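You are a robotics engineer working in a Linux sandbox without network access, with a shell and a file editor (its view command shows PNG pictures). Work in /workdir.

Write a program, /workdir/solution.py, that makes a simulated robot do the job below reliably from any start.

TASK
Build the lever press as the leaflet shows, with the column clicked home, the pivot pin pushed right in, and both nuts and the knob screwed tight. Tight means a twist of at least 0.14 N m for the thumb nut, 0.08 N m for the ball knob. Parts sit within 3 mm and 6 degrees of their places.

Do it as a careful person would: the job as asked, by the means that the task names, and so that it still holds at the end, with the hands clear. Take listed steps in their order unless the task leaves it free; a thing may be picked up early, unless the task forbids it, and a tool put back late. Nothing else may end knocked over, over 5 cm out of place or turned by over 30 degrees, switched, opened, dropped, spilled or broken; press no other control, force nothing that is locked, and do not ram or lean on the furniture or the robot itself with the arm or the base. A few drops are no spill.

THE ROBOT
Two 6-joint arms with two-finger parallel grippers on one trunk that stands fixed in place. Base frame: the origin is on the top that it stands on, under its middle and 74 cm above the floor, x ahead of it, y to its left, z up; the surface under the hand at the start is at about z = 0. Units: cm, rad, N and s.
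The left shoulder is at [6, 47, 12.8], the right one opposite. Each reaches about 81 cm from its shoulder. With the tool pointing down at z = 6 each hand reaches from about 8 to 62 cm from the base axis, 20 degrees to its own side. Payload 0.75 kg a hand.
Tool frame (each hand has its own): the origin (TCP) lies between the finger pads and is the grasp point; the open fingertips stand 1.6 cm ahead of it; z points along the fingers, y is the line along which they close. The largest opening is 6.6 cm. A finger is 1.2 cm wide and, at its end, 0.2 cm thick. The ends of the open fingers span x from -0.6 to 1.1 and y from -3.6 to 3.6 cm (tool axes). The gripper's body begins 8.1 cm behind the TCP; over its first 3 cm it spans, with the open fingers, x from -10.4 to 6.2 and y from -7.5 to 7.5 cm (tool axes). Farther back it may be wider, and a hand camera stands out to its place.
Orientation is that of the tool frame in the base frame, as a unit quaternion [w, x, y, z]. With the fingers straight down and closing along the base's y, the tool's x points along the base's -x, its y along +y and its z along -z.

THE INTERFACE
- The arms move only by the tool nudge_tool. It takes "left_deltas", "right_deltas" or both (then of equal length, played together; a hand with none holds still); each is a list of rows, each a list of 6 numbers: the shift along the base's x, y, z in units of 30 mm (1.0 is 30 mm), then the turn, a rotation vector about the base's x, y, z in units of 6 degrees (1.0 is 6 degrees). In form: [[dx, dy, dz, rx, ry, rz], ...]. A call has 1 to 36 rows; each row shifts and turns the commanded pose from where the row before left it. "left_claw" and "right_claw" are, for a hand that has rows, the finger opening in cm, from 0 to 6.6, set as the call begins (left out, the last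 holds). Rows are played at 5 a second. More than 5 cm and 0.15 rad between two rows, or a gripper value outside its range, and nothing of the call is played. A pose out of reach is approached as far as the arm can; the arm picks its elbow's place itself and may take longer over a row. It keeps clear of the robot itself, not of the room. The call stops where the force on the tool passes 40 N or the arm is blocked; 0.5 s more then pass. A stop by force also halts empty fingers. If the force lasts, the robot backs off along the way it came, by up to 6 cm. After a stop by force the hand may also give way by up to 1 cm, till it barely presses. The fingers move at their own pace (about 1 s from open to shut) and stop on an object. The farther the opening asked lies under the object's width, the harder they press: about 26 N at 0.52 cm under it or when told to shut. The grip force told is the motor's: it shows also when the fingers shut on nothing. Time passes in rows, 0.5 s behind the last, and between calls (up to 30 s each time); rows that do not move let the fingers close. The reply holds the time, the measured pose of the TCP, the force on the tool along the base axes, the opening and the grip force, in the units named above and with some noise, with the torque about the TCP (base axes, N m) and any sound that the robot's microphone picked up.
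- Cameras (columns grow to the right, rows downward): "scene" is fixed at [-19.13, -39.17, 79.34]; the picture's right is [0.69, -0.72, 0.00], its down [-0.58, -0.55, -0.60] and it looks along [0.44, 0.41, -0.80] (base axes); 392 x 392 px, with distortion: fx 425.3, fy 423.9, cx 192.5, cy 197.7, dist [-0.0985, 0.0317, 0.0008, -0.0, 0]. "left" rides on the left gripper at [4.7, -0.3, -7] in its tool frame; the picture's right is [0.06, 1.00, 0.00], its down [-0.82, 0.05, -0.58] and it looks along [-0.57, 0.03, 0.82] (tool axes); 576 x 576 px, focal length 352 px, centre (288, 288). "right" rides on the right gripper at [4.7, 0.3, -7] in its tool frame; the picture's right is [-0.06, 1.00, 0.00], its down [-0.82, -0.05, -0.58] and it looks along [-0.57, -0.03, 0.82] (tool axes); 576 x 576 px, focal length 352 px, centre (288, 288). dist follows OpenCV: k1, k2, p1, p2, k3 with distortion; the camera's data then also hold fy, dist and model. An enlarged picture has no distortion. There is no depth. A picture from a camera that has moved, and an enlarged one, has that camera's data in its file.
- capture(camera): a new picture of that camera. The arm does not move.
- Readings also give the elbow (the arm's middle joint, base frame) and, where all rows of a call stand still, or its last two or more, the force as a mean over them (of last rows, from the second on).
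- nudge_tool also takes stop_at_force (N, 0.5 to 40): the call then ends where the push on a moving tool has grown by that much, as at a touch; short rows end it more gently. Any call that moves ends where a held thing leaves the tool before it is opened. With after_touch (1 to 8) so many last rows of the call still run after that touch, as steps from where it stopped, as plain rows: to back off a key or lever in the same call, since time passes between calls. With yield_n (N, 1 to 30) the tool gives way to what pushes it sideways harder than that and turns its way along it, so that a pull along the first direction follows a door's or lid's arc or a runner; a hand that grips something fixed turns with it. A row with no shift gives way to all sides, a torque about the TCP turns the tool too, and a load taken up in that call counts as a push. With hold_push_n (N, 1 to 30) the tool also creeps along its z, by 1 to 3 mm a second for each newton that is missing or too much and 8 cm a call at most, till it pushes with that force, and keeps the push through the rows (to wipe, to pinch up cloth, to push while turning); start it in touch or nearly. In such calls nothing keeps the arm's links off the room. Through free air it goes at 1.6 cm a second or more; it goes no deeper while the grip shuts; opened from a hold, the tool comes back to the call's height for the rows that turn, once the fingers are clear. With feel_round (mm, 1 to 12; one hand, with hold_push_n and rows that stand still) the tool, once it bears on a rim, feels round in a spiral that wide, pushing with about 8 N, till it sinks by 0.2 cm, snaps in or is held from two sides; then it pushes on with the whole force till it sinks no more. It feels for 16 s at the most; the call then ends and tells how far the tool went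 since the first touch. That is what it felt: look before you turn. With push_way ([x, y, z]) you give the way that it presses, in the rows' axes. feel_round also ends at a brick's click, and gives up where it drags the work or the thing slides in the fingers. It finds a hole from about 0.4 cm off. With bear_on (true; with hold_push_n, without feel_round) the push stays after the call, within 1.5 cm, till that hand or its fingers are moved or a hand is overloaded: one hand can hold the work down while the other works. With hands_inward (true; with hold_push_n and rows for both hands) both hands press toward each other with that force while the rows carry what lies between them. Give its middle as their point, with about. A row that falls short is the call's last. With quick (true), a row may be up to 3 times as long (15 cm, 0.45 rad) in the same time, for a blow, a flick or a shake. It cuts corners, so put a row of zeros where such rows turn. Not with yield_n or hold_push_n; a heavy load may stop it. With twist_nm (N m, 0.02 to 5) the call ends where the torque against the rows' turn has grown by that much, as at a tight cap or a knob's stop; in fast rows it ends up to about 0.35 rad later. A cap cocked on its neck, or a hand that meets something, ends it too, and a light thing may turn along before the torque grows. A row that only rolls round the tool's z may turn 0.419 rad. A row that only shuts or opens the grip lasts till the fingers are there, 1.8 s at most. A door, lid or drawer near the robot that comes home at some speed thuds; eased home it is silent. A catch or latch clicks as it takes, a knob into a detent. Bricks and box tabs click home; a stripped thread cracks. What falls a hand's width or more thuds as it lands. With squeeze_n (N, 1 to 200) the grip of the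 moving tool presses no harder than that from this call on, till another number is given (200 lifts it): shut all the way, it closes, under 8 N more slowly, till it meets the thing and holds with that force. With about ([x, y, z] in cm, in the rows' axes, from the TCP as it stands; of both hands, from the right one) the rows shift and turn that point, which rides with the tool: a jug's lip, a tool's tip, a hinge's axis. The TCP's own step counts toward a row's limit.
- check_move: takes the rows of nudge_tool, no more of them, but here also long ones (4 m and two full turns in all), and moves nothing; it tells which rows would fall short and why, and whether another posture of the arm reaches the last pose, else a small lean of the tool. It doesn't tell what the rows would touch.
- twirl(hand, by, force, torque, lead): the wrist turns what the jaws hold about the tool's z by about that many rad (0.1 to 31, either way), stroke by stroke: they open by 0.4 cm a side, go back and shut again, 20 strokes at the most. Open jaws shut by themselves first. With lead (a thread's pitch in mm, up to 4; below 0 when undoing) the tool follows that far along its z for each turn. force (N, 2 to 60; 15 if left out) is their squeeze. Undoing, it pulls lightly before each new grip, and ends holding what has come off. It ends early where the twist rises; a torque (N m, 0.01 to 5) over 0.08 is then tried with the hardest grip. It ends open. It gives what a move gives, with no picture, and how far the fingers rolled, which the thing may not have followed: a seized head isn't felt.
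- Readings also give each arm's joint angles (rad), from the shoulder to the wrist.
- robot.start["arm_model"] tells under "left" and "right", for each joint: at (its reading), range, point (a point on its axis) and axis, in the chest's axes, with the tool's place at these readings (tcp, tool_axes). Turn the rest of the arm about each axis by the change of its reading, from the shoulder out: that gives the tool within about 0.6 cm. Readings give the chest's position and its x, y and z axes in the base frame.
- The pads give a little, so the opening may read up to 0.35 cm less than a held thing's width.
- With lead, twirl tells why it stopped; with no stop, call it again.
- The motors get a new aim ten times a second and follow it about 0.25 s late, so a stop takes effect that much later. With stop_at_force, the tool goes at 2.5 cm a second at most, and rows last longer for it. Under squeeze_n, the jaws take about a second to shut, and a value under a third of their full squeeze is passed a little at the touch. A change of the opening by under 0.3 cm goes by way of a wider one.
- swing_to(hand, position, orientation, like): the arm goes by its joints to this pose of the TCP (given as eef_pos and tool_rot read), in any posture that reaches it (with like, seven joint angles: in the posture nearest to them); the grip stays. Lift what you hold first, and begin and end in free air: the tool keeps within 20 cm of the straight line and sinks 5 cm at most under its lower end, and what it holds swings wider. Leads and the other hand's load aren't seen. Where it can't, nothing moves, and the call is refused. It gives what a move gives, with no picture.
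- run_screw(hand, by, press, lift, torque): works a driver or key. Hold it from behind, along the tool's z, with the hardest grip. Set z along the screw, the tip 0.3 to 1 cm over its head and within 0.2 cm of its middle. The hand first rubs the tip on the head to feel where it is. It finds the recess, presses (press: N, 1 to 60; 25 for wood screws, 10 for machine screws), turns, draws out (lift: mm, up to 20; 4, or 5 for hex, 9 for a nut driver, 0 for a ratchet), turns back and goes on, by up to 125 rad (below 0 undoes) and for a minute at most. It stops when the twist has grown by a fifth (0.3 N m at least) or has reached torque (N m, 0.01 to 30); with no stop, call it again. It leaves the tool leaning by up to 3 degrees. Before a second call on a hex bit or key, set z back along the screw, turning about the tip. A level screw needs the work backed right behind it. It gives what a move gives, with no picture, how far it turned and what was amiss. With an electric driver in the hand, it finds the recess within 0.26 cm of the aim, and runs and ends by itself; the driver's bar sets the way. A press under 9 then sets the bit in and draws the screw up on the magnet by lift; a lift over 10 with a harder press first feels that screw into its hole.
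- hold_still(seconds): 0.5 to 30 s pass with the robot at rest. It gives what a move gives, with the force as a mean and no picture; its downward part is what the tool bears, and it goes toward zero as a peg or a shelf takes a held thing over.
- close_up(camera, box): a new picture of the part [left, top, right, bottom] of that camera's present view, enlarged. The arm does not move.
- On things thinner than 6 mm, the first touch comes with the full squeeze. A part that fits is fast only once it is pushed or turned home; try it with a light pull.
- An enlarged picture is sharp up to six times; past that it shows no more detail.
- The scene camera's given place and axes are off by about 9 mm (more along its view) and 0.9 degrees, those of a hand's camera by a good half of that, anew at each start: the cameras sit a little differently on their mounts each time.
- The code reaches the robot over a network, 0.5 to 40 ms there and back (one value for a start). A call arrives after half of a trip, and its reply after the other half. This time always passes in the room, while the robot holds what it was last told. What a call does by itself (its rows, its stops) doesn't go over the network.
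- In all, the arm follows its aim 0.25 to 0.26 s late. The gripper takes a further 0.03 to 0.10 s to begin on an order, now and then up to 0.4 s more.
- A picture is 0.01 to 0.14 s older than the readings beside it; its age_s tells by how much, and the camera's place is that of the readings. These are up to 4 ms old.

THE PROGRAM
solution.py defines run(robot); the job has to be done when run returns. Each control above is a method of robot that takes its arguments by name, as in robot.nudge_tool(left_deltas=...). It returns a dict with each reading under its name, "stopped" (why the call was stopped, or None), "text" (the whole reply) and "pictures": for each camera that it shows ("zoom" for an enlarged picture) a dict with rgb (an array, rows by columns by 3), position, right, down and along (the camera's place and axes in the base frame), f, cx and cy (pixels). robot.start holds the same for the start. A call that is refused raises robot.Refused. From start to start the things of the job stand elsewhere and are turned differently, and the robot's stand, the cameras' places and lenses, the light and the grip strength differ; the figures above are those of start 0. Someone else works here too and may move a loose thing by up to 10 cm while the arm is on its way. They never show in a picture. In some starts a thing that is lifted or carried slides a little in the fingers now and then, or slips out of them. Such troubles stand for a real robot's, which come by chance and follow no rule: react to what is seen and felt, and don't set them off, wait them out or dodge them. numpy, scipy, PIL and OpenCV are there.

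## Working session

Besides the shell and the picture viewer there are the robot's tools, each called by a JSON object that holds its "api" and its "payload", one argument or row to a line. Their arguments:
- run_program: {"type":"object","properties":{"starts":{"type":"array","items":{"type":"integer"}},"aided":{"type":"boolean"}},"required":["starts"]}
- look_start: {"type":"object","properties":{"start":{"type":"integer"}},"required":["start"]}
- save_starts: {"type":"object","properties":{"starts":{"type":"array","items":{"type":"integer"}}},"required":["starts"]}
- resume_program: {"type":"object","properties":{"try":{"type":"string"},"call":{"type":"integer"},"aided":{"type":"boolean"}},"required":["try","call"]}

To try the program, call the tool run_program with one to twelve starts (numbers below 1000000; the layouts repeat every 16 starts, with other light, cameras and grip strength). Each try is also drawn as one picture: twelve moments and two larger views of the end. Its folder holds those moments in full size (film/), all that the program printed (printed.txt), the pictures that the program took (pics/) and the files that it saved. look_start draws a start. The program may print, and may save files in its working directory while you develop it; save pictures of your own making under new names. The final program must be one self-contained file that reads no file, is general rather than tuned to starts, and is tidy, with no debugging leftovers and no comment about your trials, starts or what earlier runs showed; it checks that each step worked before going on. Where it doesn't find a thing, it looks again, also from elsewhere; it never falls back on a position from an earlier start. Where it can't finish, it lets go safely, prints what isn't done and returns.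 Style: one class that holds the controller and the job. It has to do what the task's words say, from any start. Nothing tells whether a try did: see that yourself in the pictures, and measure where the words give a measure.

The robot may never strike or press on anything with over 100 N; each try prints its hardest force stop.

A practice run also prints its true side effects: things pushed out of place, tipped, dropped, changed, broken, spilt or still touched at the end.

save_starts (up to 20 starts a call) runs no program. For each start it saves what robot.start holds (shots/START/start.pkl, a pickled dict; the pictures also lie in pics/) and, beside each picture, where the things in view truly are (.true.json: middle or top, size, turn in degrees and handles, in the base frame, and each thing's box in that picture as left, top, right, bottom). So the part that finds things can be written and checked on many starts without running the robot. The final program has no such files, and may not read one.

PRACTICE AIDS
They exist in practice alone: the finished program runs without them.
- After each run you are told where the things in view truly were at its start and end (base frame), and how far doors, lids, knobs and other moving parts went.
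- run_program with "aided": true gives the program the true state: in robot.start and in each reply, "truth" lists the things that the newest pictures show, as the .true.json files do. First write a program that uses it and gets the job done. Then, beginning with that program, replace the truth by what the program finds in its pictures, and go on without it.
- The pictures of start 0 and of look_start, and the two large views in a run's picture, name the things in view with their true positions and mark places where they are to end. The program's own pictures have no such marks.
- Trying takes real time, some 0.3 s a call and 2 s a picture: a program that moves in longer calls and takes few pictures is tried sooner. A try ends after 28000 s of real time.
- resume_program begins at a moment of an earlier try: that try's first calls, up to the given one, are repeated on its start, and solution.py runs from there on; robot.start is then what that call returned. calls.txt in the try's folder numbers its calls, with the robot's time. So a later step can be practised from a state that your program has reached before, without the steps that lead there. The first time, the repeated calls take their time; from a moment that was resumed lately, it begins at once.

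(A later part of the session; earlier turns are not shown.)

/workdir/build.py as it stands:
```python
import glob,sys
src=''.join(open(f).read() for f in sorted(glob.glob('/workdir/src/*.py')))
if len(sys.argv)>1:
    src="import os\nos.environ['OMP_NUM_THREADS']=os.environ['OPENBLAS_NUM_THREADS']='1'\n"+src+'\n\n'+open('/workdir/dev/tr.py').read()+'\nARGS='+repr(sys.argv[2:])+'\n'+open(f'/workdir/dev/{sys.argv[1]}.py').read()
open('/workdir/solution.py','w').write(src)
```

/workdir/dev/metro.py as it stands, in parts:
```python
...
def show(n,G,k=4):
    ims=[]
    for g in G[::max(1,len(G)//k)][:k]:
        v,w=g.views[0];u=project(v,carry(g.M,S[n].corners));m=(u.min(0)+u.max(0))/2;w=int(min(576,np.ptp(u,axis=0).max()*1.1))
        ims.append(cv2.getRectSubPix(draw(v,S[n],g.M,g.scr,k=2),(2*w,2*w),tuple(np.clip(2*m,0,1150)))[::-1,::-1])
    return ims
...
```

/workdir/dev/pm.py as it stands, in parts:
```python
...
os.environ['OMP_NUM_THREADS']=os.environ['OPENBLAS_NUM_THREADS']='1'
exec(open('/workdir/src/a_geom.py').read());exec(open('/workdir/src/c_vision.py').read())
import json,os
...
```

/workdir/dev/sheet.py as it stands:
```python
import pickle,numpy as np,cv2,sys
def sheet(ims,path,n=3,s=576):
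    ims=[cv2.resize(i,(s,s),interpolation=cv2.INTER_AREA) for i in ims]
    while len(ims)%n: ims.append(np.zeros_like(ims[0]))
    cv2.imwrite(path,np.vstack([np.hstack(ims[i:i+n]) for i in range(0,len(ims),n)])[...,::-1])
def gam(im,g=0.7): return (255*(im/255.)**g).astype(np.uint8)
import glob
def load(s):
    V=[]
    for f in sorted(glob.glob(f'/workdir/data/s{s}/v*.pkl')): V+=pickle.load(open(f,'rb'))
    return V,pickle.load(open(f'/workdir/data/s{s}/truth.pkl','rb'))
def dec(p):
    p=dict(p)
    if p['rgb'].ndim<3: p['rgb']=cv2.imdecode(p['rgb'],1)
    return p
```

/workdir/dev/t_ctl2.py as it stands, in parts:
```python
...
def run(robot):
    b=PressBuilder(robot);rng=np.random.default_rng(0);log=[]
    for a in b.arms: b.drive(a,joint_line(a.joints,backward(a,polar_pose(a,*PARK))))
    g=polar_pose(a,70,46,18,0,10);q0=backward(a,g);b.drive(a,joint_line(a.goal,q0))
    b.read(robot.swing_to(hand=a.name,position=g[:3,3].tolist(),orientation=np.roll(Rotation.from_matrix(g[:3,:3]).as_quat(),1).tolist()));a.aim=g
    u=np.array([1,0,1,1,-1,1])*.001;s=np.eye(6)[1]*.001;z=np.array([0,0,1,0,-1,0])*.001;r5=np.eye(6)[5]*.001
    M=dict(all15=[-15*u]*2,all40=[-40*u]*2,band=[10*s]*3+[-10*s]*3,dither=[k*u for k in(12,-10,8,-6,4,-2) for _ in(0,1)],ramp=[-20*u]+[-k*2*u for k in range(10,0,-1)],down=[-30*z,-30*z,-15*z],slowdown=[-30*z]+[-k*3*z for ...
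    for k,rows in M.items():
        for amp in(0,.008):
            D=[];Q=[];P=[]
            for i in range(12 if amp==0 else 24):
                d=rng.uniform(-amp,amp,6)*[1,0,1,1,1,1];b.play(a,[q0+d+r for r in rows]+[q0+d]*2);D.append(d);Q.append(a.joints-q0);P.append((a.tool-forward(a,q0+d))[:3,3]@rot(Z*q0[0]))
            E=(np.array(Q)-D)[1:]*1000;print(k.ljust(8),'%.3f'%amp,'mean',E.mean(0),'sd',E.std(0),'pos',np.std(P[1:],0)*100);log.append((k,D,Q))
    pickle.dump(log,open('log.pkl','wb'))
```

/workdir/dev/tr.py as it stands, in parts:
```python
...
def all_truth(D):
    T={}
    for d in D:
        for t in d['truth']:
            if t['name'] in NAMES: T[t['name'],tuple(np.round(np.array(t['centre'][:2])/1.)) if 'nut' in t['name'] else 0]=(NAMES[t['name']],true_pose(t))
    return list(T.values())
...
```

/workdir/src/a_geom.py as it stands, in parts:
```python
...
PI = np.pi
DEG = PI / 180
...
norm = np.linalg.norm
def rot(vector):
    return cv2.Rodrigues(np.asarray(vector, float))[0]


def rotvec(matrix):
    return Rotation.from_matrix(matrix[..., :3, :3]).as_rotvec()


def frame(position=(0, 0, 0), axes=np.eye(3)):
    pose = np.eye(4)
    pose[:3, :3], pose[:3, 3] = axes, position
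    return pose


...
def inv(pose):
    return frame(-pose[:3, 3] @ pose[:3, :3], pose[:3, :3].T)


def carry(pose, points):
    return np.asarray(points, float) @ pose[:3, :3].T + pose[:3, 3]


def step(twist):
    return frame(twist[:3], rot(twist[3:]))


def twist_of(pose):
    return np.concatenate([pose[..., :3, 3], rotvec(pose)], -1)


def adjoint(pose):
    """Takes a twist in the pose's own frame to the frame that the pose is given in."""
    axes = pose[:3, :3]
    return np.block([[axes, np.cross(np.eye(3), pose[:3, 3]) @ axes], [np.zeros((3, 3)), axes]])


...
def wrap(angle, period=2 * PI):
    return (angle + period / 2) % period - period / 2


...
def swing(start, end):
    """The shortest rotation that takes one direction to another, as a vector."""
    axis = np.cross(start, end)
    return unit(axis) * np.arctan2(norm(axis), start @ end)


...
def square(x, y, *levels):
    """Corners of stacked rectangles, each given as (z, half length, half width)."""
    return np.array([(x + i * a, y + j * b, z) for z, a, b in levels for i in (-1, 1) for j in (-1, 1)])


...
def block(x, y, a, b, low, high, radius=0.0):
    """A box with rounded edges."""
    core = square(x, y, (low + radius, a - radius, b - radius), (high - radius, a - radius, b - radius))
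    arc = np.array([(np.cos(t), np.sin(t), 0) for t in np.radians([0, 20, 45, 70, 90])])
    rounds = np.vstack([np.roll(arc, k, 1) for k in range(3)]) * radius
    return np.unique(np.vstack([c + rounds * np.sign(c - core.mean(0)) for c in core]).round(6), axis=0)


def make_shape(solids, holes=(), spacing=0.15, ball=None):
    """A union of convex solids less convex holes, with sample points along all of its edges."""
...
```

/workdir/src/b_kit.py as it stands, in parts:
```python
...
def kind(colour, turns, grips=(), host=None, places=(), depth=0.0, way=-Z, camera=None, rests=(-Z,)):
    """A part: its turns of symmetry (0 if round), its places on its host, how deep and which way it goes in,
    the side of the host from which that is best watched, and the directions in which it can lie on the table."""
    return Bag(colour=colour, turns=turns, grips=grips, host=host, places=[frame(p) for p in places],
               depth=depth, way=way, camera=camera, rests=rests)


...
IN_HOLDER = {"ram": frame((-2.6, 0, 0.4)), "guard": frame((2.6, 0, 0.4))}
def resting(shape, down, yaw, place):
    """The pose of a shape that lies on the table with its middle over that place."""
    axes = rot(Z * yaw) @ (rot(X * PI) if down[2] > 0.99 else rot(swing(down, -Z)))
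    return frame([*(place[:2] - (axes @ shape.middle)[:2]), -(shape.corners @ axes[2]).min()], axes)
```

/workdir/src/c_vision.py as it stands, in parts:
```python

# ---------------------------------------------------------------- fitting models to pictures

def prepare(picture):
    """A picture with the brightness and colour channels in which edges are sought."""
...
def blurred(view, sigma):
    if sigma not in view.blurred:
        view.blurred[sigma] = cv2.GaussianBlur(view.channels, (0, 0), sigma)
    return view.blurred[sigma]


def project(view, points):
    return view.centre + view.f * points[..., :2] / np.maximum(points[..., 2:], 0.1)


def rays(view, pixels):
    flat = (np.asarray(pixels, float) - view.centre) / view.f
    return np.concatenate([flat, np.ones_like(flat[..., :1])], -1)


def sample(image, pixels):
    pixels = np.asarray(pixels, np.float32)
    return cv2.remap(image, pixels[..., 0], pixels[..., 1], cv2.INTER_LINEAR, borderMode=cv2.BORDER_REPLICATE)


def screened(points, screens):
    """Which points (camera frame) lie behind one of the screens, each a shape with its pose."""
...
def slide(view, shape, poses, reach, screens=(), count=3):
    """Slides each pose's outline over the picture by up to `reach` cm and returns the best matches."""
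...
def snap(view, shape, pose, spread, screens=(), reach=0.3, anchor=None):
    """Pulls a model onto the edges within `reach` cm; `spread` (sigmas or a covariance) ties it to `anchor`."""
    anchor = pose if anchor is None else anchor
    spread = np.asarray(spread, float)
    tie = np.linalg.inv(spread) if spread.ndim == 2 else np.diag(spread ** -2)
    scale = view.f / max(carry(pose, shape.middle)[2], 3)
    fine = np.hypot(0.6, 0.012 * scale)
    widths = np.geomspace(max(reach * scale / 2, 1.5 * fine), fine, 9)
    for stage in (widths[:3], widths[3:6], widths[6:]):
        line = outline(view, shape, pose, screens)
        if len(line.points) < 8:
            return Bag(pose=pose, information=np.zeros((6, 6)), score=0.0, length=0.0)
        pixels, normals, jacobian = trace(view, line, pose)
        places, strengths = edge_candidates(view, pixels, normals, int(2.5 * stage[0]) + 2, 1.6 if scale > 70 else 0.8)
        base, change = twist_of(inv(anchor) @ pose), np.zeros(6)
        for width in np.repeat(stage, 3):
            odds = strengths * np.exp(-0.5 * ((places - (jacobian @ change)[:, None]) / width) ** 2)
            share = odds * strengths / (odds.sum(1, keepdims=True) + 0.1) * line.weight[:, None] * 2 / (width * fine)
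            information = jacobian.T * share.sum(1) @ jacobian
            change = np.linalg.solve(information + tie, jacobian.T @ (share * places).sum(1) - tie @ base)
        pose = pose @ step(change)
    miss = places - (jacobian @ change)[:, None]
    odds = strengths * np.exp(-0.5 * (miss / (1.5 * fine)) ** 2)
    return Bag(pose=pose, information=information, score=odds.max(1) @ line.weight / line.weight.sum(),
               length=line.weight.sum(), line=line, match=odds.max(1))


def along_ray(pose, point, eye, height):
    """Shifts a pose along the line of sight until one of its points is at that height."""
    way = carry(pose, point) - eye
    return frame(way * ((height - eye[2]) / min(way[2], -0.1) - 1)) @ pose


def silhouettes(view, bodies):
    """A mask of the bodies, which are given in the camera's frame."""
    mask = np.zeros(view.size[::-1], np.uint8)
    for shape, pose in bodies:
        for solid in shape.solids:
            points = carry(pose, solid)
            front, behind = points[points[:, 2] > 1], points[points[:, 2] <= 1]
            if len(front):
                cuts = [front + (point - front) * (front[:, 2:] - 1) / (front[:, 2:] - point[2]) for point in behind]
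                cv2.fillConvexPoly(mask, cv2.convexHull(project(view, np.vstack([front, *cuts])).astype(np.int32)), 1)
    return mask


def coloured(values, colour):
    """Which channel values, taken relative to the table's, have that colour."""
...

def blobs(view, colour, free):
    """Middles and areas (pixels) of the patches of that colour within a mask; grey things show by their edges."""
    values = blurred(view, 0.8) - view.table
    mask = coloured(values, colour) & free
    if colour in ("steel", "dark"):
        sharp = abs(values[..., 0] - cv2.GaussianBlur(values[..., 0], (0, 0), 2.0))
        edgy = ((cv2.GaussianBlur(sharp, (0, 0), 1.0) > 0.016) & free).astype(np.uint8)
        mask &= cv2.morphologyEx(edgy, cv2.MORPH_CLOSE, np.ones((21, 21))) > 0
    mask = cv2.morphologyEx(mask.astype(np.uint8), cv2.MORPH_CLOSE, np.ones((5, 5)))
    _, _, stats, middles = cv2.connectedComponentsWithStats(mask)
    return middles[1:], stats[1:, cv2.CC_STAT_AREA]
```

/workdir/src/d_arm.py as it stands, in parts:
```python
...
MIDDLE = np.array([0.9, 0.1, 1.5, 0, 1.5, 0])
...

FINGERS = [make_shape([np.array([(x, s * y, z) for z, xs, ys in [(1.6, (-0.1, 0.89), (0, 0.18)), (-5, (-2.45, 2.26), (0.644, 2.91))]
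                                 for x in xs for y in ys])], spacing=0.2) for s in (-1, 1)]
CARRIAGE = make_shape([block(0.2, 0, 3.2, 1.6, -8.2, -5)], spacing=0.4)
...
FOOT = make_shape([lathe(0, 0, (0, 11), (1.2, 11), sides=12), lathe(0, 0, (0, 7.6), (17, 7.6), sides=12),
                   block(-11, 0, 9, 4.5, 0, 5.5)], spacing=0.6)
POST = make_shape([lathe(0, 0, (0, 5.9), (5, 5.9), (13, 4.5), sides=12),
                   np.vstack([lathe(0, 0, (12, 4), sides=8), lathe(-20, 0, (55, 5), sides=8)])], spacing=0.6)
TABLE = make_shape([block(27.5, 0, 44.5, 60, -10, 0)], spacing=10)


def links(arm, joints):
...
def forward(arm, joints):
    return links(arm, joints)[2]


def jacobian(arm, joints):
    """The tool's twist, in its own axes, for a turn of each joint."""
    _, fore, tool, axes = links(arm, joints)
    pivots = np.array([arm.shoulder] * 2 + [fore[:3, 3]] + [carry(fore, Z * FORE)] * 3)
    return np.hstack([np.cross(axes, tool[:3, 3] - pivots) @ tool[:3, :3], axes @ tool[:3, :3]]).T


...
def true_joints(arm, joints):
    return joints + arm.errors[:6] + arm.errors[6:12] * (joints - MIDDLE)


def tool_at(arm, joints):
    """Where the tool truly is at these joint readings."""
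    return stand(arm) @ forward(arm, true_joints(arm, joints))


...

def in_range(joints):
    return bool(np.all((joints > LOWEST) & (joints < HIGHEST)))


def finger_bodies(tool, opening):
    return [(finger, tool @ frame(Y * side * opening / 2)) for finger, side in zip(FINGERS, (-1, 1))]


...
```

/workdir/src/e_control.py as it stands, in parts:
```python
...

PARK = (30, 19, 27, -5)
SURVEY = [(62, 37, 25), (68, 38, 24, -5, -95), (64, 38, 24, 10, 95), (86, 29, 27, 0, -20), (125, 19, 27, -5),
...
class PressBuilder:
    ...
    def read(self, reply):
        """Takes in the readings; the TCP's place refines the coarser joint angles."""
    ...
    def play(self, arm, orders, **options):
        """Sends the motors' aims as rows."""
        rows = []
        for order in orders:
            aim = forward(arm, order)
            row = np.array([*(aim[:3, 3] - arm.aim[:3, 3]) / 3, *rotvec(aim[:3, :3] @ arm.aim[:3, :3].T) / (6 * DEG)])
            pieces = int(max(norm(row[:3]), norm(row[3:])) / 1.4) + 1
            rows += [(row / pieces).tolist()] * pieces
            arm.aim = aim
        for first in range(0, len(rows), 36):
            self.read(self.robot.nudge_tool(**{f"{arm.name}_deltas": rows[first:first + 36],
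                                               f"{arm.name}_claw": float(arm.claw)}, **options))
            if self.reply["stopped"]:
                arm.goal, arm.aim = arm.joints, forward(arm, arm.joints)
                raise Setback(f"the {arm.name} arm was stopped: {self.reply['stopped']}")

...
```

View /workdir/start0/pics/000_scene.png

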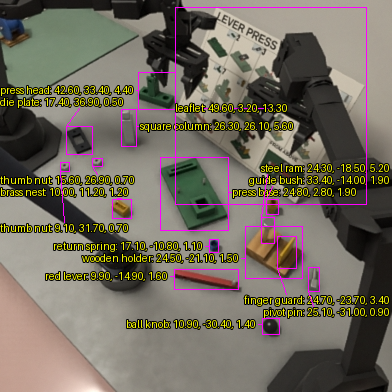

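```bash
cd /workdir && head -c 1500 runs/012_start7/calls.txt; echo; cat runs/012_start7/printed.txt | cut -c1-200; python3 - <<'E'
import re
s=open('/workdir/src/e_control.py').read()
old=s[s.index("        rows = []\n        for order in orders:"):s.index("        for first in range(0, len(rows), 36):")]
new='''        rows = []
        for order in orders:
            aim, pieces = forward(arm, order), 2
            while pieces > 1:
                row = np.array([*(aim[:3, 3] - arm.aim[:3, 3]) / 3, *rotvec(aim[:3, :3] @ arm.aim[:3, :3].T) / (6 * DEG)])
                pieces = int(max(norm(row[:3]), norm(row[3:])) / 1.4) + 1
                row = (row / pieces).round(ROUND)
                rows.append(row.tolist())
                arm.aim = frame(arm.aim[:3, 3] + 3 * row[:3], rot(row[3:] * 6 * DEG) @ arm.aim[:3, :3])
'''
s=s.replace(old,new).replace("PARK = (30","ROUND = 2\nPARK = (30")
open('/workdir/src/e_control.py','w').write(s)
E
sed -i 's/np.std(P\[1:\],0)\*100/np.std(P[1:],0)*100/' dev/t_ctl2.py; python3 build.py t_ctl2
```

```text
1 4.0 s nudge_tool
2 7.5 s nudge_tool
3 11.7 s nudge_tool
4 12.4 s swing_to
5 13.8 s nudge_tool
6 15.1 s nudge_tool
7 16.5 s nudge_tool
8 17.8 s nudge_tool
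9 19.1 s nudge_tool
10 20.5 s nudge_tool
11 21.8 s nudge_tool
12 23.2 s nudge_tool
13 24.5 s nudge_tool
14 25.9 s nudge_tool
15 27.2 s nudge_tool
16 28.6 s nudge_tool
17 29.9 s nudge_tool
18 31.2 s nudge_tool
19 32.6 s nudge_tool
20 34.0 s nudge_tool
21 35.4 s nudge_tool
22 36.7 s nudge_tool
23 38.1 s nudge_tool
24 39.4 s nudge_tool
25 40.8 s nudge_tool
26 42.1 s nudge_tool
27 43.4 s nudge_tool
28 44.8 s nudge_tool
29 46.1 s nudge_tool
30 47.5 s nudge_tool
31 48.8 s nudge_tool
32 50.2 s nudge_tool
33 51.5 s nudge_tool
34 52.8 s nudge_tool
35 54.2 s nudge_tool
36 55.5 s nudge_tool
37 56.9 s nudge_tool
38 58.2 s nudge_tool
39 59.6 s nudge_tool
40 60.9 s nudge_tool
41 62.2 s nudge_tool
42 63.6 s nudge_tool
43 65.0 s nudge_tool
44 66.3 s nudge_tool
45 67.6 s nudge_tool
46 69.0 s nudge_tool
47 70.3 s nudge_tool
48 71.7 s nudge_tool
49 73.0 s nudge_tool
50 74.4 s nudge_tool
51 75.7 s nudge_tool
52 77.1 s nudge_tool
53 78.4 s nudge_tool
54 79.7 s nudge_tool
55 81.1 s nudge_tool
56 82.4 s nudge_tool
57 83.8 s nudge_tool
58 85.1 s nudge_tool
59 86.5 s nudge_tool
60 87.8 s nudge_tool
61 89.2 s nudge_tool
62 90.5 s nudge_tool
63 91.8 s nudge_tool
64 93.2 s nudge_tool
65 94.5 s nudge_tool
66 95.9 s nudge_tool
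67 97.2 s nudge_tool
68 98.6 s nudge_tool
69 99.9 s nudge_tool
70 101.2 s nudge_tool
71 102.6 s nudge_tool
72 103.9 s nudge_too
all15    0.000 mean [ -2.4   5.7   3.8  -2.7   3.2  -3.8] sd [  1.9   0.9   2.4   2.6   3.3   2.1] pos [  4.2   4.6   8.3]
all15    0.008 mean [ -2.0  10.2   0.5  -3.1   5.5  -3.9] sd [  1.7   1.5   4.2   2.5   4.8   2.1] pos [  4.8   6.1  11.2]
all40    0.000 mean [ -1.7  13.1  -2.3  -3.1   6.0  -3.3] sd [  2.0   0.5   3.8   2.4   1.9   2.2] pos [  6.7   7.8  12.0]
all40    0.008 mean [ -3.0  15.5  -2.9  -2.8   6.2  -3.5] sd [  2.1   0.7   5.2   1.5   3.9   2.9] pos [  4.8   9.7  16.6]
band     0.000 mean [  0.7  16.6   3.5   1.4   1.8   1.5] sd [  0.3   0.3   1.4   1.1   1.3   0.0] pos [  3.4   2.1   4.3]
band     0.008 mean [  0.2  17.4   5.5   1.1   1.8  -0.5] sd [  1.5   0.5   3.6   1.1   2.5   2.6] pos [  4.6   7.5  10.4]
dither   0.000 mean [ -1.2  17.0   7.4   2.5   3.0  -2.6] sd [  0.9   0.3   3.4   1.5   3.0   1.8] pos [  4.6   5.2   9.4]
dither   0.008 mean [ -3.2  14.7  11.6   4.9   2.7  -3.3] sd [  1.5   1.0   3.6   1.4   2.8   2.1] pos [  6.2   6.9  11.1]
ramp     0.000 mean [-12.3  14.8  -4.7   5.1  13.9 -17.6] sd [  2.9   1.5   7.6   2.2   4.7   4.1] pos [  8.8  11.9  17.3]
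ramp     0.008 mean [-28.0  32.1 -40.2  11.7  34.1 -34.6] sd [  6.2   8.0  13.4   4.2   8.6   6.8] pos [ 14.9  23.0   8.4]
down     0.000 mean [-34.5  46.8 -62.2  17.1  48.1 -43.5] sd [  0.2   0.8   4.1   0.1   2.7   0.0] pos [  3.7   1.2  12.0]
down     0.008 mean [-38.3  51.1 -65.7  20.7  50.5 -44.7] sd [  1.9   1.4   4.0   1.4   3.0   3.8] pos [  4.2   9.6  11.0]
slowdown 0.000 mean [-38.9  55.2 -70.0  24.3  52.3 -50.4] sd [  0.2   0.9   3.7   0.2   2.0   0.6] pos [  4.9   1.2  10.4]
slowdown 0.008 mean [-37.5  62.4 -83.8  20.9  56.1 -44.0] sd [  1.7   3.2   5.8   3.0   2.9   3.1] pos [  9.7   7.9   9.5]
roll     0.000 mean [-36.1  68.3 -84.6  19.3  53.1 -41.4] sd [  0.1   0.6   0.4   0.0   0.6   1.3] pos [  0.6   0.6   3.7]
roll     0.008 mean [-36.5  70.1 -83.9  20.6  54.1 -39.8] sd [  2.0   0.7   3.9   1.7   3.5   2.5] pos [  9.5   8.5  11.0]
wait     0.000 mean [-38.5  72.8 -91.5  16.5  61.6 -46.4] sd [  1.3   0.4   2.4   1.7   3.4   3.5] pos [  4.2   5.1   7.4]
wait     0.008 mean [-38.7  73.2 -90.7  17.1  59.4 -47.9] sd [  1.5   0.5   4.2   1.9   4.5   3.0] pos [  4.9   6.6  12.0]
```

{"api": "run_program", "payload": {
  "starts": [7],
  "aided": true
}}

```text
start 7: the program ran to its end; ended at 794 s after 328 calls; force stops 0; side effects: none; picture: runs/013_start7/film.png
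truly, at the start (base frame, cm): press base middle [24.2, -1.9, 1.9], turned 52.0 degrees; die plate middle [39.5, 14.0, 0.5], turned -87.0 degrees; brass nest middle [40.4, 41.8, 1.2], turned 10.0 degrees; press head middle [15.2, 19.1, 4.4], turned -93.0 degrees; guide bush middle [51.7, -27.4, 1.9], turned 160.0 degrees; return spring middle [37.4, -4.2, 1.1], turned 124.0 degrees; steel ram middle [42.6, -15.5, 5.2], turned -74.0 degrees; finger guard middle [44.1, -20.5, 3.4], turned -74.0 degrees; red lever middle [31.9, -22.7, 1.6], turned -88.0 degrees; pivot pin middle [21.4, -28.6, 0.9], turned -114.0 degrees; thumb nut middle [24.5, 26.5, 0.7], turned 48.0 degrees; thumb nut middle [13.2, 31.8, 0.7], turned -160.0 degrees; square column middle [43.3, 27.5, 5.6], turned -95.0 degrees; ball knob middle [41.7, -44.3, 1.4], turned 52.0 degrees; wooden holder middle [43.3, -18.0, 1.5], turned -74.0 degrees; leaflet middle [60.2, 1.5, 13.3], turned -88.0 degrees
truly, at the end (base frame, cm): press base middle [24.2, -1.9, 1.9], turned 52.0 degrees; die plate middle [39.5, 14.0, 0.5], turned -87.0 degrees; brass nest middle [40.4, 41.8, 1.2], turned 10.0 degrees; press head middle [15.2, 19.1, 4.4], turned -93.0 degrees; guide bush middle [51.7, -27.4, 1.9], turned 160.0 degrees; return spring middle [37.4, -4.2, 1.1], turned 124.0 degrees; steel ram middle [42.6, -15.5, 5.2], turned -74.0 degrees; finger guard middle [44.1, -20.5, 3.4], turned -74.0 degrees; red lever middle [31.9, -22.7, 1.6], turned -88.0 degrees; pivot pin middle [21.4, -28.6, 0.9], turned -114.0 degrees; thumb nut middle [24.5, 26.5, 0.7], turned 48.0 degrees; thumb nut middle [13.2, 31.8, 0.7], turned -160.0 degrees; square column middle [43.3, 27.5, 5.6], turned -95.0 degrees; ball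 knob middle [41.7, -44.3, 1.4], turned 52.0 degrees; wooden holder middle [43.3, -18.0, 1.5], turned -74.0 degrees; leaflet middle [60.2, 1.5, 13.3], turned -88.0 degrees
all15    0.000 mean [ -2.9   7.5   5.4  -1.7   2.2  -3.7] sd [  1.3   1.0   3.7   1.4   4.2   1.8] pos [  6.1   4.0  11.9]
all15    0.008 mean [ -2.6  11.2   1.2  -2.9   4.6  -3.8] sd [  1.5   1.1   3.5   2.6   2.9   2.0] pos [  4.6   4.5  12.0]
all40    0.000 mean [ -2.2  13.4   0.4  -2.6   2.7  -3.4] sd [  1.5   0.5   4.4   1.4   3.8   1.6] pos [  5.5   7.9  14.1]
all40    0.008 mean [ -3.8  15.2   0.9  -2.4   3.1  -5.3] sd [  2.4   0.4   5.4   2.0   4.0   3.2] pos [  5.3   9.2  16.1]
band     0.000 mean [ -0.1  16.4   6.7  -0.3  -1.0  -3.5] sd [  0.2   1.3   1.6   1.0   1.9   0.0] pos [  3.9   1.9   6.1]
band     0.008 mean [ -0.8  17.8   8.7   0.3  -1.6  -1.3] sd [  1.7   0.8   3.7   1.5   3.0   1.9] pos [  5.5   8.1  10.5]
dither   0.000 mean [ -1.1  16.9   6.6  -0.1   0.5  -3.8] sd [  1.0   0.3   3.6   2.1   2.0   2.1] pos [  5.7   5.2  10.3]
dither   0.008 mean [ -0.4  17.2   6.8   0.7  -0.2  -1.5] sd [  1.3   0.3   3.6   1.5   3.2   1.7] pos [  4.6   4.8  11.0]
ramp     0.000 mean [ -3.0  17.2   1.0  -2.4   4.2  -5.7] sd [  1.4   0.2   2.6   1.0   2.4   2.4] pos [  3.8   5.1   7.5]
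ramp     0.008 mean [ -2.2  17.0   1.5  -3.5   3.7  -4.2] sd [  1.2   0.3   2.4   1.4   2.8   2.2] pos [  3.4   4.4   7.3]
down     0.000 mean [  0.5  16.2   4.0  -2.5   0.2  -1.5] sd [  0.3   0.3   2.5   0.4   1.8   0.0] pos [  2.7   0.7   8.0]
down     0.008 mean [ -1.3  16.3  -0.9   0.3   4.9  -1.6] sd [  2.1   0.4   4.3   2.0   3.5   3.4] pos [  4.4   9.8  11.7]
slowdown 0.000 mean [ -1.1  17.1  -1.1   2.2   6.0  -5.5] sd [  0.3   0.2   3.4   0.1   2.1   0.0] pos [  3.5   1.2  10.2]
slowdown 0.008 mean [ -0.1  17.2  -1.1  -0.5   5.0  -0.9] sd [  1.3   0.5   3.7   2.5   3.4   2.7] pos [  3.8   6.9  10.5]
roll     0.000 mean [ -0.6  17.6   4.7  -0.2   0.3   2.6] sd [  0.5   0.3   0.8   1.1   2.2   1.8] pos [  3.0   2.7   2.8]
roll     0.008 mean [  0.5  18.1   6.3   0.3  -0.3   3.8] sd [  1.8   0.3   3.8   1.7   3.2   2.4] pos [  8.4   7.9  11.4]
wait     0.000 mean [ -3.3  17.8   1.3  -0.6   6.7  -5.3] sd [  1.4   0.5   2.5   1.9   2.5   1.1] pos [  3.1   4.2   6.1]
wait     0.008 mean [ -2.3  16.9   4.2  -2.3   3.0  -4.0] sd [  1.2   0.5   3.5   2.1   3.8   2.4] pos [  5.0   4.7  10.2]
```

```bash
cd /workdir && sed -i 's/round(ROUND)/round(2)/; /^ROUND = 2$/d' src/e_control.py
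cat > /tmp/sh.py <<'E'
import sys; sys.path.insert(0,'/workdir/dev')
from sheet import *
D=pickle.load(open(f'/workdir/data/sv/{sys.argv[1]}.pkl','rb'))
sheet([gam(dec(d['pic'])['rgb']) for d in D],'/workdir/tmp/a.png',6,300)
print(D[0]['st'].keys()); print(D[0]['truth'][0])
E
python3 /tmp/sh.py 3
```

```text
dict_keys(['stopped', 't', 'left_eef_pos', 'left_tool_rot', 'left_wrist_force', 'left_ft_torque', 'left_width', 'left_gripper_force', 'left_joint angles', 'left_elbow', 'right_eef_pos', 'right_tool_rot', 'right_wrist_force', 'right_ft_torque', 'right_width', 'right_gripper_force', 'right_joint angles', 'right_elbow', "left joints allow a turn about the tool's z of", 'chest position', 'chest axes'])
{'name': 'press base', 'centre': [26.6, 3.0, 1.9], 'size': [19.0, 9.6, 3.8], 'yaw': 35.0, 'tilt': 0, 'foot_top_z': [0.0, 3.8]}
```

View /workdir/tmp/a.png

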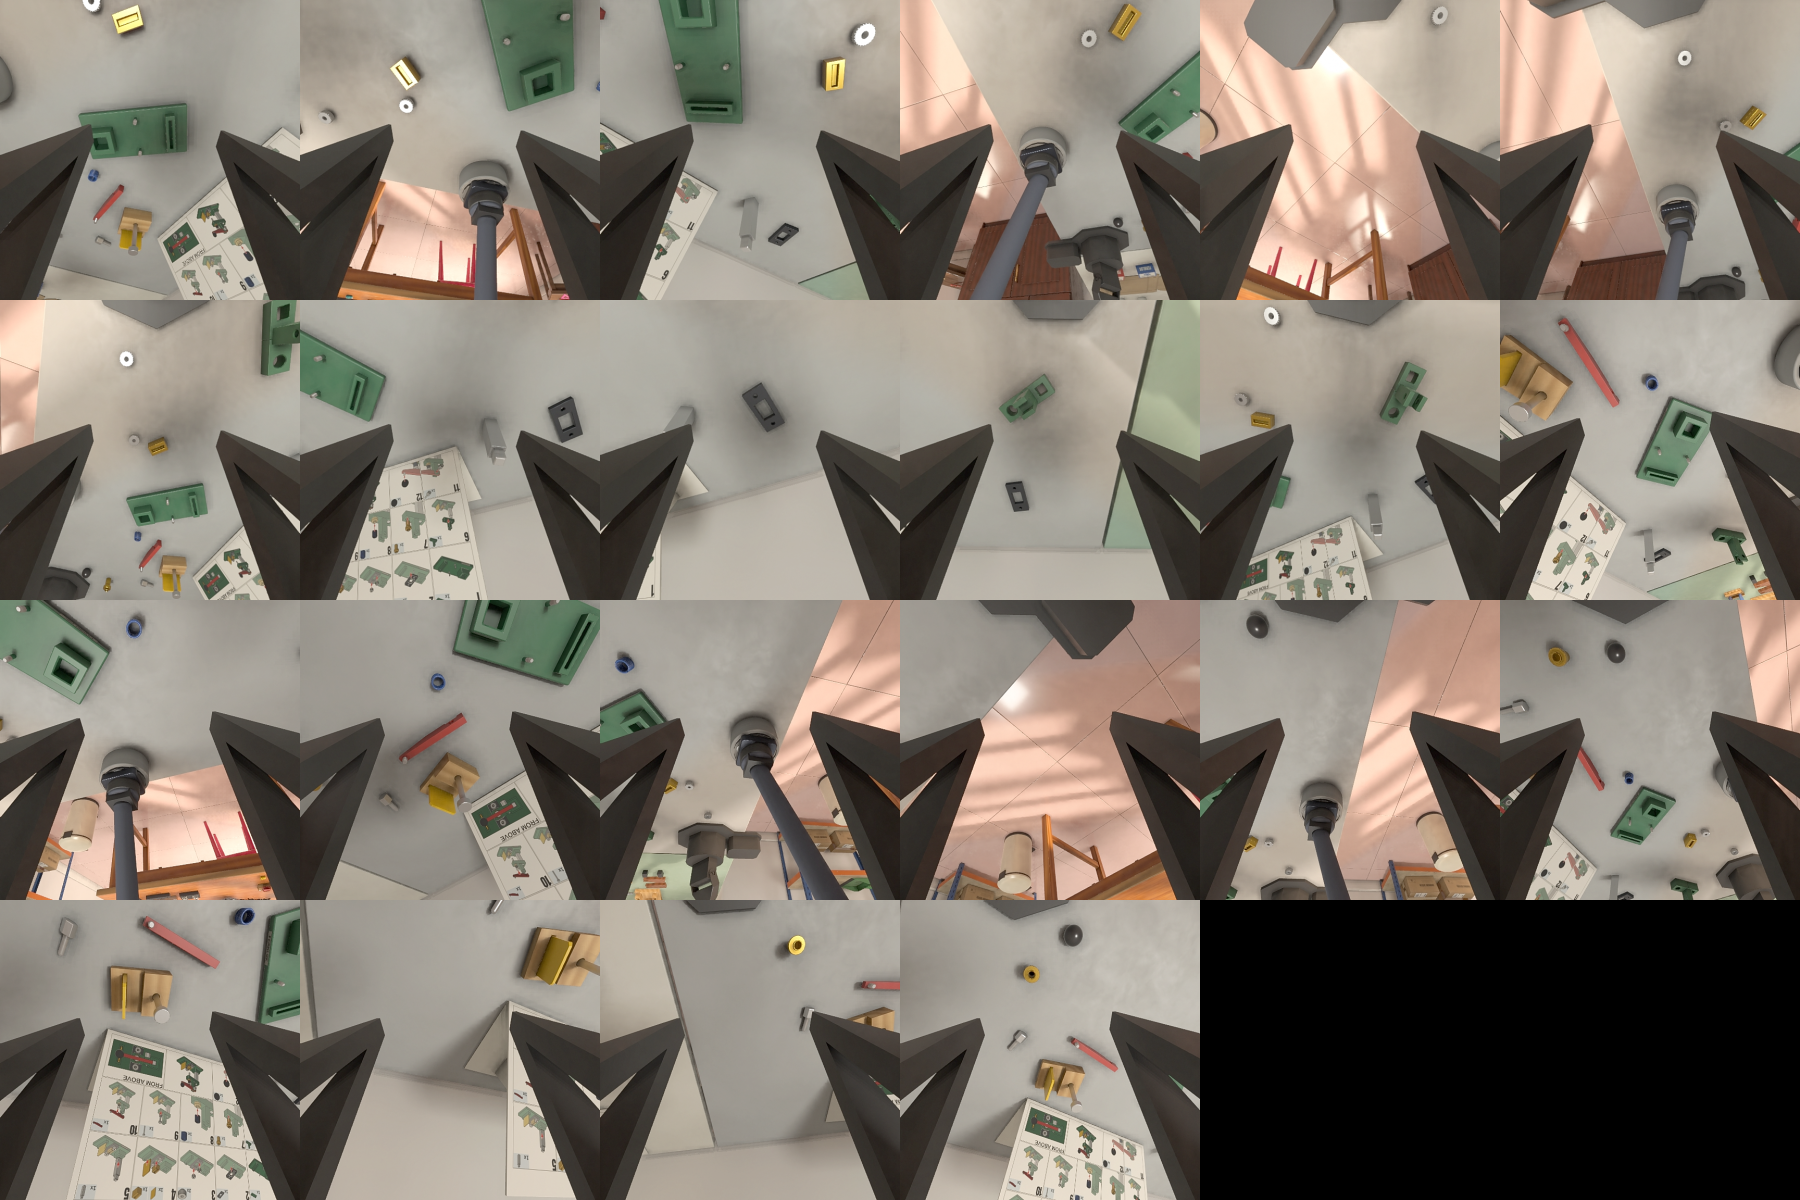

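```bash
cd /workdir && cat > src/f_sight.py <<'E'

    # ------------------------------------------------------------ seeing

    def look(self, arm):
        view = prepare(self.robot.capture(camera=arm.name)["pictures"][arm.name])
        view.arm, view.joints, view.opening, view.eye = arm, arm.joints, arm.opening, arm.tool @ arm.mount
        view.doubt, view.slack, view.fits = np.diag((2.5 * SLACK) ** 2), np.zeros(6), []
        return view

    def scenery(self, *without):
        """Shapes and poses of all that stands on the table."""
        things = [(t.shape, t.pose) for t in self.things if t.pose is not None and not any(t is w for w in without)]
        return things + [(POST, frame())] + [(FOOT, frame(a.shoulder * [1, 1, 0], rot(Z * a.side * PI / 2))) for a in self.arms]

    def screens(self, view, *without):
        """What may hide a thing, in the camera's frame."""
        back = inv(view.eye)
        return (finger_bodies(inv(view.arm.mount), view.opening - 0.15)
                + [(shape, back @ pose) for shape, pose in self.scenery(*without)])

    def find_mount(self, arm, views):
        """Places the camera on the hand by the outline of the open fingers, and takes the table's colour."""
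        pair = make_shape([carry(pose, finger.solids[0]) for finger, pose in finger_bodies(frame(), 6.6)])
        pair.edges = pair.edges[pair.edges[:, 2] > -3.5] * (np.arange(18) != 15)
        given, lever = inv(arm.mount), adjoint(arm.mount)
        spread = lever * MOUNT_SPREAD ** 2 @ lever.T
        fit = max((snap(view, pair, start, spread, reach=0.4, anchor=given) for view in views[:4]
                   for start in slide(view, pair, [given], 1.0, count=2)), key=lambda f: f.score)
        arm.mount = arm.seen_mount = inv(fit.pose)
        arm.mount_weight = 0.3 * lever.T @ fit.information @ lever + np.diag(MOUNT_SPREAD ** -2)
        arm.table = np.median(np.vstack([view.channels[self.bare(view)][::50] for view in views]), 0)

    def bare(self, view, *without):
        """The pixels that look at the table and at nothing known on it."""
        back = inv(view.eye)
        known = cv2.dilate(silhouettes(view, self.screens(view, *without)), np.ones((11, 11)))
        return (silhouettes(view, [(WORKTOP, back)]) > 0) & (known == 0)

    def calibrate(self, views):
        """Adjusts the arms' errors, the camera mounts and the places of the things to all that the views show."""
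        marks = [t for t in self.things if t.pose is not None]
        first = 46 + 3 * len(marks)
        size = first + 6 * len(views)
        for last in (False, False, False, True):
            weight = np.diag(np.concatenate([*[ARM_SPREAD ** -2, np.zeros(6)] * 2, np.full(first - 46, 0.01),
                                             *[SLACK ** -2] * len(views)]))
            for k, arm in enumerate(self.arms):
                weight[23 * k + 17:23 * k + 23, 23 * k + 17:23 * k + 23] = arm.mount_weight
            pull = -weight @ np.concatenate([*(np.append(a.errors, twist_of(inv(a.seen_mount) @ a.mount)) for a in self.arms),
                                             np.zeros(first - 46), *(view.slack for view in views)])
            levers = np.zeros((len(views), 6, size))
            for k, view in enumerate(views):
                own = 23 * (view.arm is self.arms[1])
                view.eye = tool_at(view.arm, view.joints) @ view.arm.mount @ step(view.slack)
                levers[k, :, own:own + 23] = eye_jacobian(view.arm, view.joints)
                levers[k, :, first + 6 * k:first + 6 * k + 6] = np.eye(6)
                for thing, fit in view.fits:
                    expected, column = inv(view.eye) @ thing.pose, 46 + 3 * [t is thing for t in marks].index(True)
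                    miss = twist_of(inv(expected) @ fit.pose)
                    lever = -adjoint(inv(expected)) @ levers[k]
                    lever[:, column:column + 3] = np.eye(6)[:, [0, 1, 5]]
                    trust = tempered(fit)
                    trust = trust / (1 + (miss @ trust @ miss / 16) * fit.checked)
                    fit.checked = True
                    weight += lever.T @ trust @ lever
                    pull += lever.T @ trust @ miss
            if last:
                break
            change = np.linalg.solve(weight, pull)
            for arm, part in zip(self.arms, change[:46].reshape(2, 23)):
                arm.errors, arm.mount = arm.errors + part[:17], arm.mount @ step(part[17:])
                arm.tool = tool_at(arm, arm.joints)
            for thing, (x, y, yaw) in zip(marks, change[46:first].reshape(-1, 3)):
                thing.pose = thing.pose @ frame((x, y, 0), rot(Z * yaw))
            for view, part in zip(views, change[first:].reshape(-1, 6)):
                view.slack = view.slack + part
        covariance = np.linalg.inv(weight)
        for view, lever in zip(views, levers):
            view.doubt = lever @ covariance @ lever.T

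    def rate(self, view, thing, fit, screens):
        """Weighs a fit's score by how much of the thing has the right colour."""
        points = carry(fit.pose, thing.shape.core)
        pixels = project(view, points)
        shown = ((pixels > 0) & (pixels < view.size - 1)).all(1) & ~screened(points, screens)
        if shown.any():
            share = coloured(sample(blurred(view, 0.8), pixels[None, shown]) - view.arm.table, thing.kind.colour).mean()
            fit.score *= min(1.0, 0.3 + share)
        return fit

    def match(self, view, thing, pose, wander=0.1):
        """Fits a thing where it is expected to stand, give or take `wander` cm."""
        shape, seen, screens = thing.shape, inv(view.eye) @ pose, self.screens(view, thing)
        lever = adjoint(inv(seen))
        spread = lever @ view.doubt @ lever.T + level_spread(pose, wander, wander / shape.radius + 0.02)
        reach = 0.2 + 2.2 * np.sqrt(np.linalg.eigvalsh(spread[:3, :3])[-1])
        starts = slide(view, shape, [seen], reach, screens, 1 + (reach > 2)) or [seen]
        return max((self.rate(view, thing, snap(view, shape, start, spread, screens, anchor=seen), screens)
                    for start in starts), key=lambda f: f.score)

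    def showing(self, view, thing, pose):
        """How well a view shows a thing at that pose: the share of it that is seen, and more when it is near."""
        points = carry(inv(view.eye) @ pose, thing.shape.core)
        pixels = project(view, points)
        shown = (points[:, 2] > 5) & ((pixels > 5) & (pixels < view.size - 6)).all(1)
        if shown.any():
            shown &= ~screened(points, self.screens(view, thing))
        least = 0.6 if thing.shape.radius < 4 else 0.4 if thing.shape.radius < 10 else 0.2
        return (shown.mean() > least) * shown.mean() * view.f / max(points[:, 2].mean(), 5)

    def seeds(self, thing, views):
        """Places where a patch of the thing's colour and size shows, with their views, the likeliest first."""
        found, sides = [], thing.shape.high - thing.shape.low
        for view in views:
            for pixel, area in zip(*blobs(view, view.arm.table, thing.kind.colour, self.bare(view, thing))):
                way = view.eye[:3, :3] @ rays(view, pixel)
                distance = (sides[2] / 2 - view.eye[2, 3]) / min(way[2], -0.01)
                size = np.log(area * (distance / view.f) ** 2 / (0.4 * sides @ np.roll(sides, 1)))
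                if -1.8 < size < 1.4 and distance < 60:
                    found.append((abs(size) + distance / 30, view, view.eye[:3, 3] + way * distance))
        return [entry[1:] for entry in sorted(found, key=lambda entry: entry[0])]

    def guess(self, view, thing, place, downs):
        """The best fit of a thing that lies near that place, turned any way."""
        shape, back, screens = thing.shape, inv(view.eye), self.screens(view, thing)
        fits = []
        for down in downs:
            turns = thing.kind.turns if abs(down[2]) > 0.99 else 1
            yaws = np.arange(0, 2 * PI / turns, min(0.3, 0.9 / shape.radius)) if turns else [0]
            poses = [back @ resting(shape, down, yaw, place) for yaw in yaws]
            height = carry(view.eye @ poses[0], shape.middle)[2]
            for start in slide(view, shape, poses, 0.6 + 0.4 * shape.radius, screens):
                start = along_ray(view.eye @ start, shape.middle, view.eye[:3, 3], height)
                lever = adjoint(inv(back @ start))
                spread = lever @ view.doubt @ lever.T + level_spread(start, 1.0, 0.15)
                fit = self.rate(view, thing, snap(view, shape, back @ start, spread, screens, 0.4), screens)
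                fit.down = down
                fits.append(fit)
        return max(fits, key=lambda f: f.score, default=None)

    def discover(self, thing, views, downs=(-Z,), least=0.42):
        """Seeks a thing in the views; a find must hold up in all those that should show it."""
        best, tried = Bag(score=least, pose=None), []
        for view, place in self.seeds(thing, views)[:40]:
            if sum(norm(place - other) < 1.5 for other in tried) > 1:
                continue
            tried.append(place)
            fit = self.guess(view, thing, place, downs)
            if not fit or fit.score < best.score - 0.08:
                continue
            pose = grounded(thing.shape, view.eye @ fit.pose, fit.down, view.eye[:3, 3])
            shares = [(self.showing(other, thing, pose), other) for other in views]
            fits = [(share, other, self.match(other, thing, pose, 0.15 + 40 * np.sqrt(view.doubt[3, 3] + view.doubt[4, 4])))
                    for share, other in shares if share > 0]
            score = (sum(share * f.score for share, _, f in fits) + 0.6) / (sum(share for share, _, _ in fits) + 2)
            if score > best.score:
                best = Bag(score=score, pose=pose, down=fit.down, fits=fits)
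            if score > 0.62:
                break
        if best.pose is not None:
            thing.pose, thing.down, thing.score = best.pose, best.down, best.score
            for _, view, fit in best.fits:
                view.fits += [(thing, fit)] * int(fit.score > 0.45)
        return best.pose is not None
E
python3 - <<'E'
s=open('/workdir/src/c_vision.py').read()
s=s.replace("def blobs(view, colour, free):","def blobs(view, table, colour, free):").replace("blurred(view, 0.8) - view.table","blurred(view, 0.8) - table")
s=s.replace("length=line.weight.sum(), line=line, match=odds.max(1))","length=line.weight.sum(), checked=False)")
s=s.replace("def along_ray(",'''def tempered(fit):
    """A fit's information, allowing for small faults of the model."""
    eye = inv(fit.pose)[:3, 3]
    faults = np.diag([0.02] * 3 + [0.006] * 3) ** 2
    faults[:3, :3] += np.outer(eye, eye) * 0.008 ** 2
    return np.linalg.solve(np.eye(6) + fit.information @ faults, fit.information)


def level_spread(pose, shift, spin):
    """The covariance of a thing that may slide and spin on the level."""
    up = np.outer(pose[2, :3], pose[2, :3])
    return np.block([[(np.eye(3) - up) * shift ** 2 + up * 0.01 ** 2, 0 * up], [0 * up, np.eye(3) * 0.002 ** 2 + up * spin ** 2]])


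def along_ray(''')
s=s.replace("def silhouettes(",'''def grounded(shape, pose, down, eye):
    """The nearest pose that rests on the table and looks the same from the eye."""
    axes = rot(swing(pose[:3, :3] @ down, -Z)) @ pose[:3, :3]
    level = frame(carry(pose, shape.middle) - axes @ shape.middle, axes)
    return along_ray(level, shape.middle, eye, ((shape.corners - shape.middle) @ down).max())


def silhouettes(''')
open('/workdir/src/c_vision.py','w').write(s)
s=open('/workdir/src/d_arm.py').read()
s=s.replace("\nFINGERS =","""ARM_SPREAD = np.array([0.008, 0.008, 0.008, 0.04, 0.04, 0.04, *[0.006] * 6, 0.4, 0.25, 0.3, 0.005, 0.005])
MOUNT_SPREAD = np.array([0.35, 0.35, 0.5, 0.006, 0.006, 0.006])
SLACK = np.array([0.06, 0.06, 0.06, 0.003, 0.003, 0.003])

FINGERS =""",1)
s=s.replace("spacing=10)\n","spacing=10)\nWORKTOP = Bag(solids=[square(30, 0, (0, 40, 60))])\n")
s=s.replace("def in_range(",'''def eye_jacobian(arm, joints):
    """The camera's twist, in its own axes, for a change of each error of the arm and of the mount."""
    turning = adjoint(inv(arm.mount)) @ jacobian(arm, true_joints(arm, joints))
    footing = adjoint(inv(tool_at(arm, joints) @ arm.mount) @ frame(arm.shoulder))[:, :5]
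    return np.hstack([turning, turning * (joints - MIDDLE), footing, np.eye(6)])


def in_range(''')
open('/workdir/src/d_arm.py','w').write(s)
E
cat > dev/off.py <<'E'
import os,sys,glob,pickle,time
os.environ['OMP_NUM_THREADS']=os.environ['OPENBLAS_NUM_THREADS']='1'
sys.path.insert(0,'/workdir/dev')
from sheet import sheet,gam,dec
SRC=''.join(open(f).read() for f in sorted(glob.glob('/workdir/src/*.py')))+'\n'+open('/workdir/dev/tr.py').read()
open('/workdir/tmp/all.py','w').write(SRC);exec(compile(SRC,'/workdir/tmp/all.py','exec'))
np.set_printoptions(precision=2,suppress=True,linewidth=200)
def offline(s):
    D=pickle.load(open(f'/workdir/data/sv/{s}.pkl','rb'))
    R=Bag(start=pickle.load(open(f'/workdir/shots/{s%16}/start.pkl','rb')));b=PressBuilder(R);V=[]
    for d in D:
        R.capture=lambda camera:dict(pictures={camera:dec(d['pic'])})
        b.read(d['st']);V.append(b.look(b.arms[d['h']=='right']))
    return b,V,all_truth(D)
def err(t,T,G):
    e=min((twist_of(inv(p)@G@t.pose) for n,p in T if n==t.name),key=lambda e:norm(e[:2]),default=np.full(6,np.nan))
    return norm(e[:2]),wrap(e[5],2*PI/t.kind.turns)/DEG if t.kind.turns else 0
E
cat > /tmp/t1.py <<'E'
exec(open('/workdir/dev/off.py').read())
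for s in map(int,sys.argv[1:]):
    t0=time.time();b,V,T=offline(s)
    for a in b.arms: b.find_mount(a,[v for v in V if v.arm is a])
    b.calibrate(V);print('start',s,'%.1f'%(time.time()-t0))
    for n in 'base leaflet head lever holder spring nest bush knob plate column pin nut'.split():
      for t in b.things:
        if t.name!=n: continue
        t0=time.time()
        if n=='leaflet': t.pose=inv(G)@dict(T)[n];continue
        ok=b.discover(t,V)
        if not ok: print('  ',n,'MISSING');continue
        b.calibrate(V);G=dict(T)['base']@inv(b.named['base'].pose)
        if n=='holder':
            for k,p in IN_HOLDER.items(): b.named[k].pose=t.pose@p
        print('  ',n,'%.2f'%t.score,'err %.2f %.1f'%err(t,T,G),np.array([f.score for v in V for u,f in v.fits if u is t]),'%.1fs'%(time.time()-t0))
E
python3 /tmp/t1.py 3 0
```

```text
start 3 0.5
   base 0.66 err 0.00 0.0 [0.75 0.72 0.68 0.7  0.74 0.72 0.69 0.74 0.54 0.56 0.51 0.57] 1.0s
   head 0.73 err 0.22 -0.7 [0.75 0.75 0.79 0.72 0.73] 0.6s
   lever 0.77 err 0.21 -0.8 [0.73 0.72 0.79 0.79 0.82 0.84 0.69 0.81] 0.6s
   holder 0.69 err 0.23 -0.0 [0.65 0.68 0.75 0.72 0.74 0.68 0.64] 0.6s
   spring 0.64 err 0.22 0.0 [0.54 0.56 0.61 0.75 0.79 0.6  0.6  0.62] 0.5s
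   nest 0.68 err 0.23 -0.6 [0.48 0.75 0.77 0.81 0.77 0.76 0.83 0.84 0.79] 0.6s
   bush 0.65 err 0.40 0.0 [0.67 0.68 0.64 0.68] 0.5s
   knob 0.70 err 0.31 0.0 [0.77 0.78 0.72 0.65 0.7  0.72] 0.6s
   plate 0.67 err 0.22 -0.1 [0.76 0.67 0.7  0.72 0.52] 1.3s
   column 0.66 err 0.07 -0.0 [0.6  0.6  0.71 0.68 0.76 0.83] 0.7s
   pin 0.71 err 0.26 -1.2 [0.73 0.71 0.78 0.73 0.64 0.76 0.76] 1.2s
   nut 0.67 err 0.20 0.0 [0.76 0.69 0.74 0.73 0.68 0.57 0.65 0.56 0.65] 0.8s
   nut 0.75 err 0.28 0.0 [0.65 0.77 0.8  0.79 0.75 0.78 0.77 0.76] 1.3s
start 0 0.5
   base 0.62 err 0.00 0.0 [0.74 0.69 0.71 0.54 0.62 0.54 0.59 0.67 0.65 0.67] 2.8s
   head 0.74 err 0.09 -0.3 [0.73 0.77 0.76 0.78 0.67 0.77] 0.6s
   lever 0.77 err 0.18 -0.0 [0.76 0.75 0.74 0.78 0.76 0.8  0.79 0.71 0.81 0.82] 0.6s
   holder 0.65 err 0.13 0.0 [0.68 0.69 0.67 0.64 0.67 0.71 0.67 0.69 0.67] 0.6s
   spring 0.62 err 0.14 0.0 [0.6  0.67 0.65 0.59 0.78 0.56 0.49] 0.5s
   nest 0.75 err 0.12 0.2 [0.76 0.79 0.83 0.82 0.72 0.75 0.71] 0.5s
   bush 0.65 err 0.10 0.0 [0.65 0.66 0.65 0.64 0.62 0.67 0.7 ] 0.5s
   knob 0.67 err 0.23 0.0 [0.83 0.82 0.81 0.62 0.6  0.63 0.68] 0.5s
   plate 0.67 err 0.17 -0.6 [0.68 0.7  0.68 0.74 0.68] 0.7s
   column 0.69 err 0.10 -0.1 [0.63 0.74 0.7  0.69 0.79] 0.6s
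   pin 0.70 err 0.15 -2.0 [0.68 0.75 0.77] 1.5s
   nut 0.70 err 0.10 0.0 [0.77 0.85 0.58 0.61 0.63] 0.6s
   nut 0.74 err 0.13 0.0 [0.8  0.79 0.8  0.76 0.63 0.65] 0.8s
```

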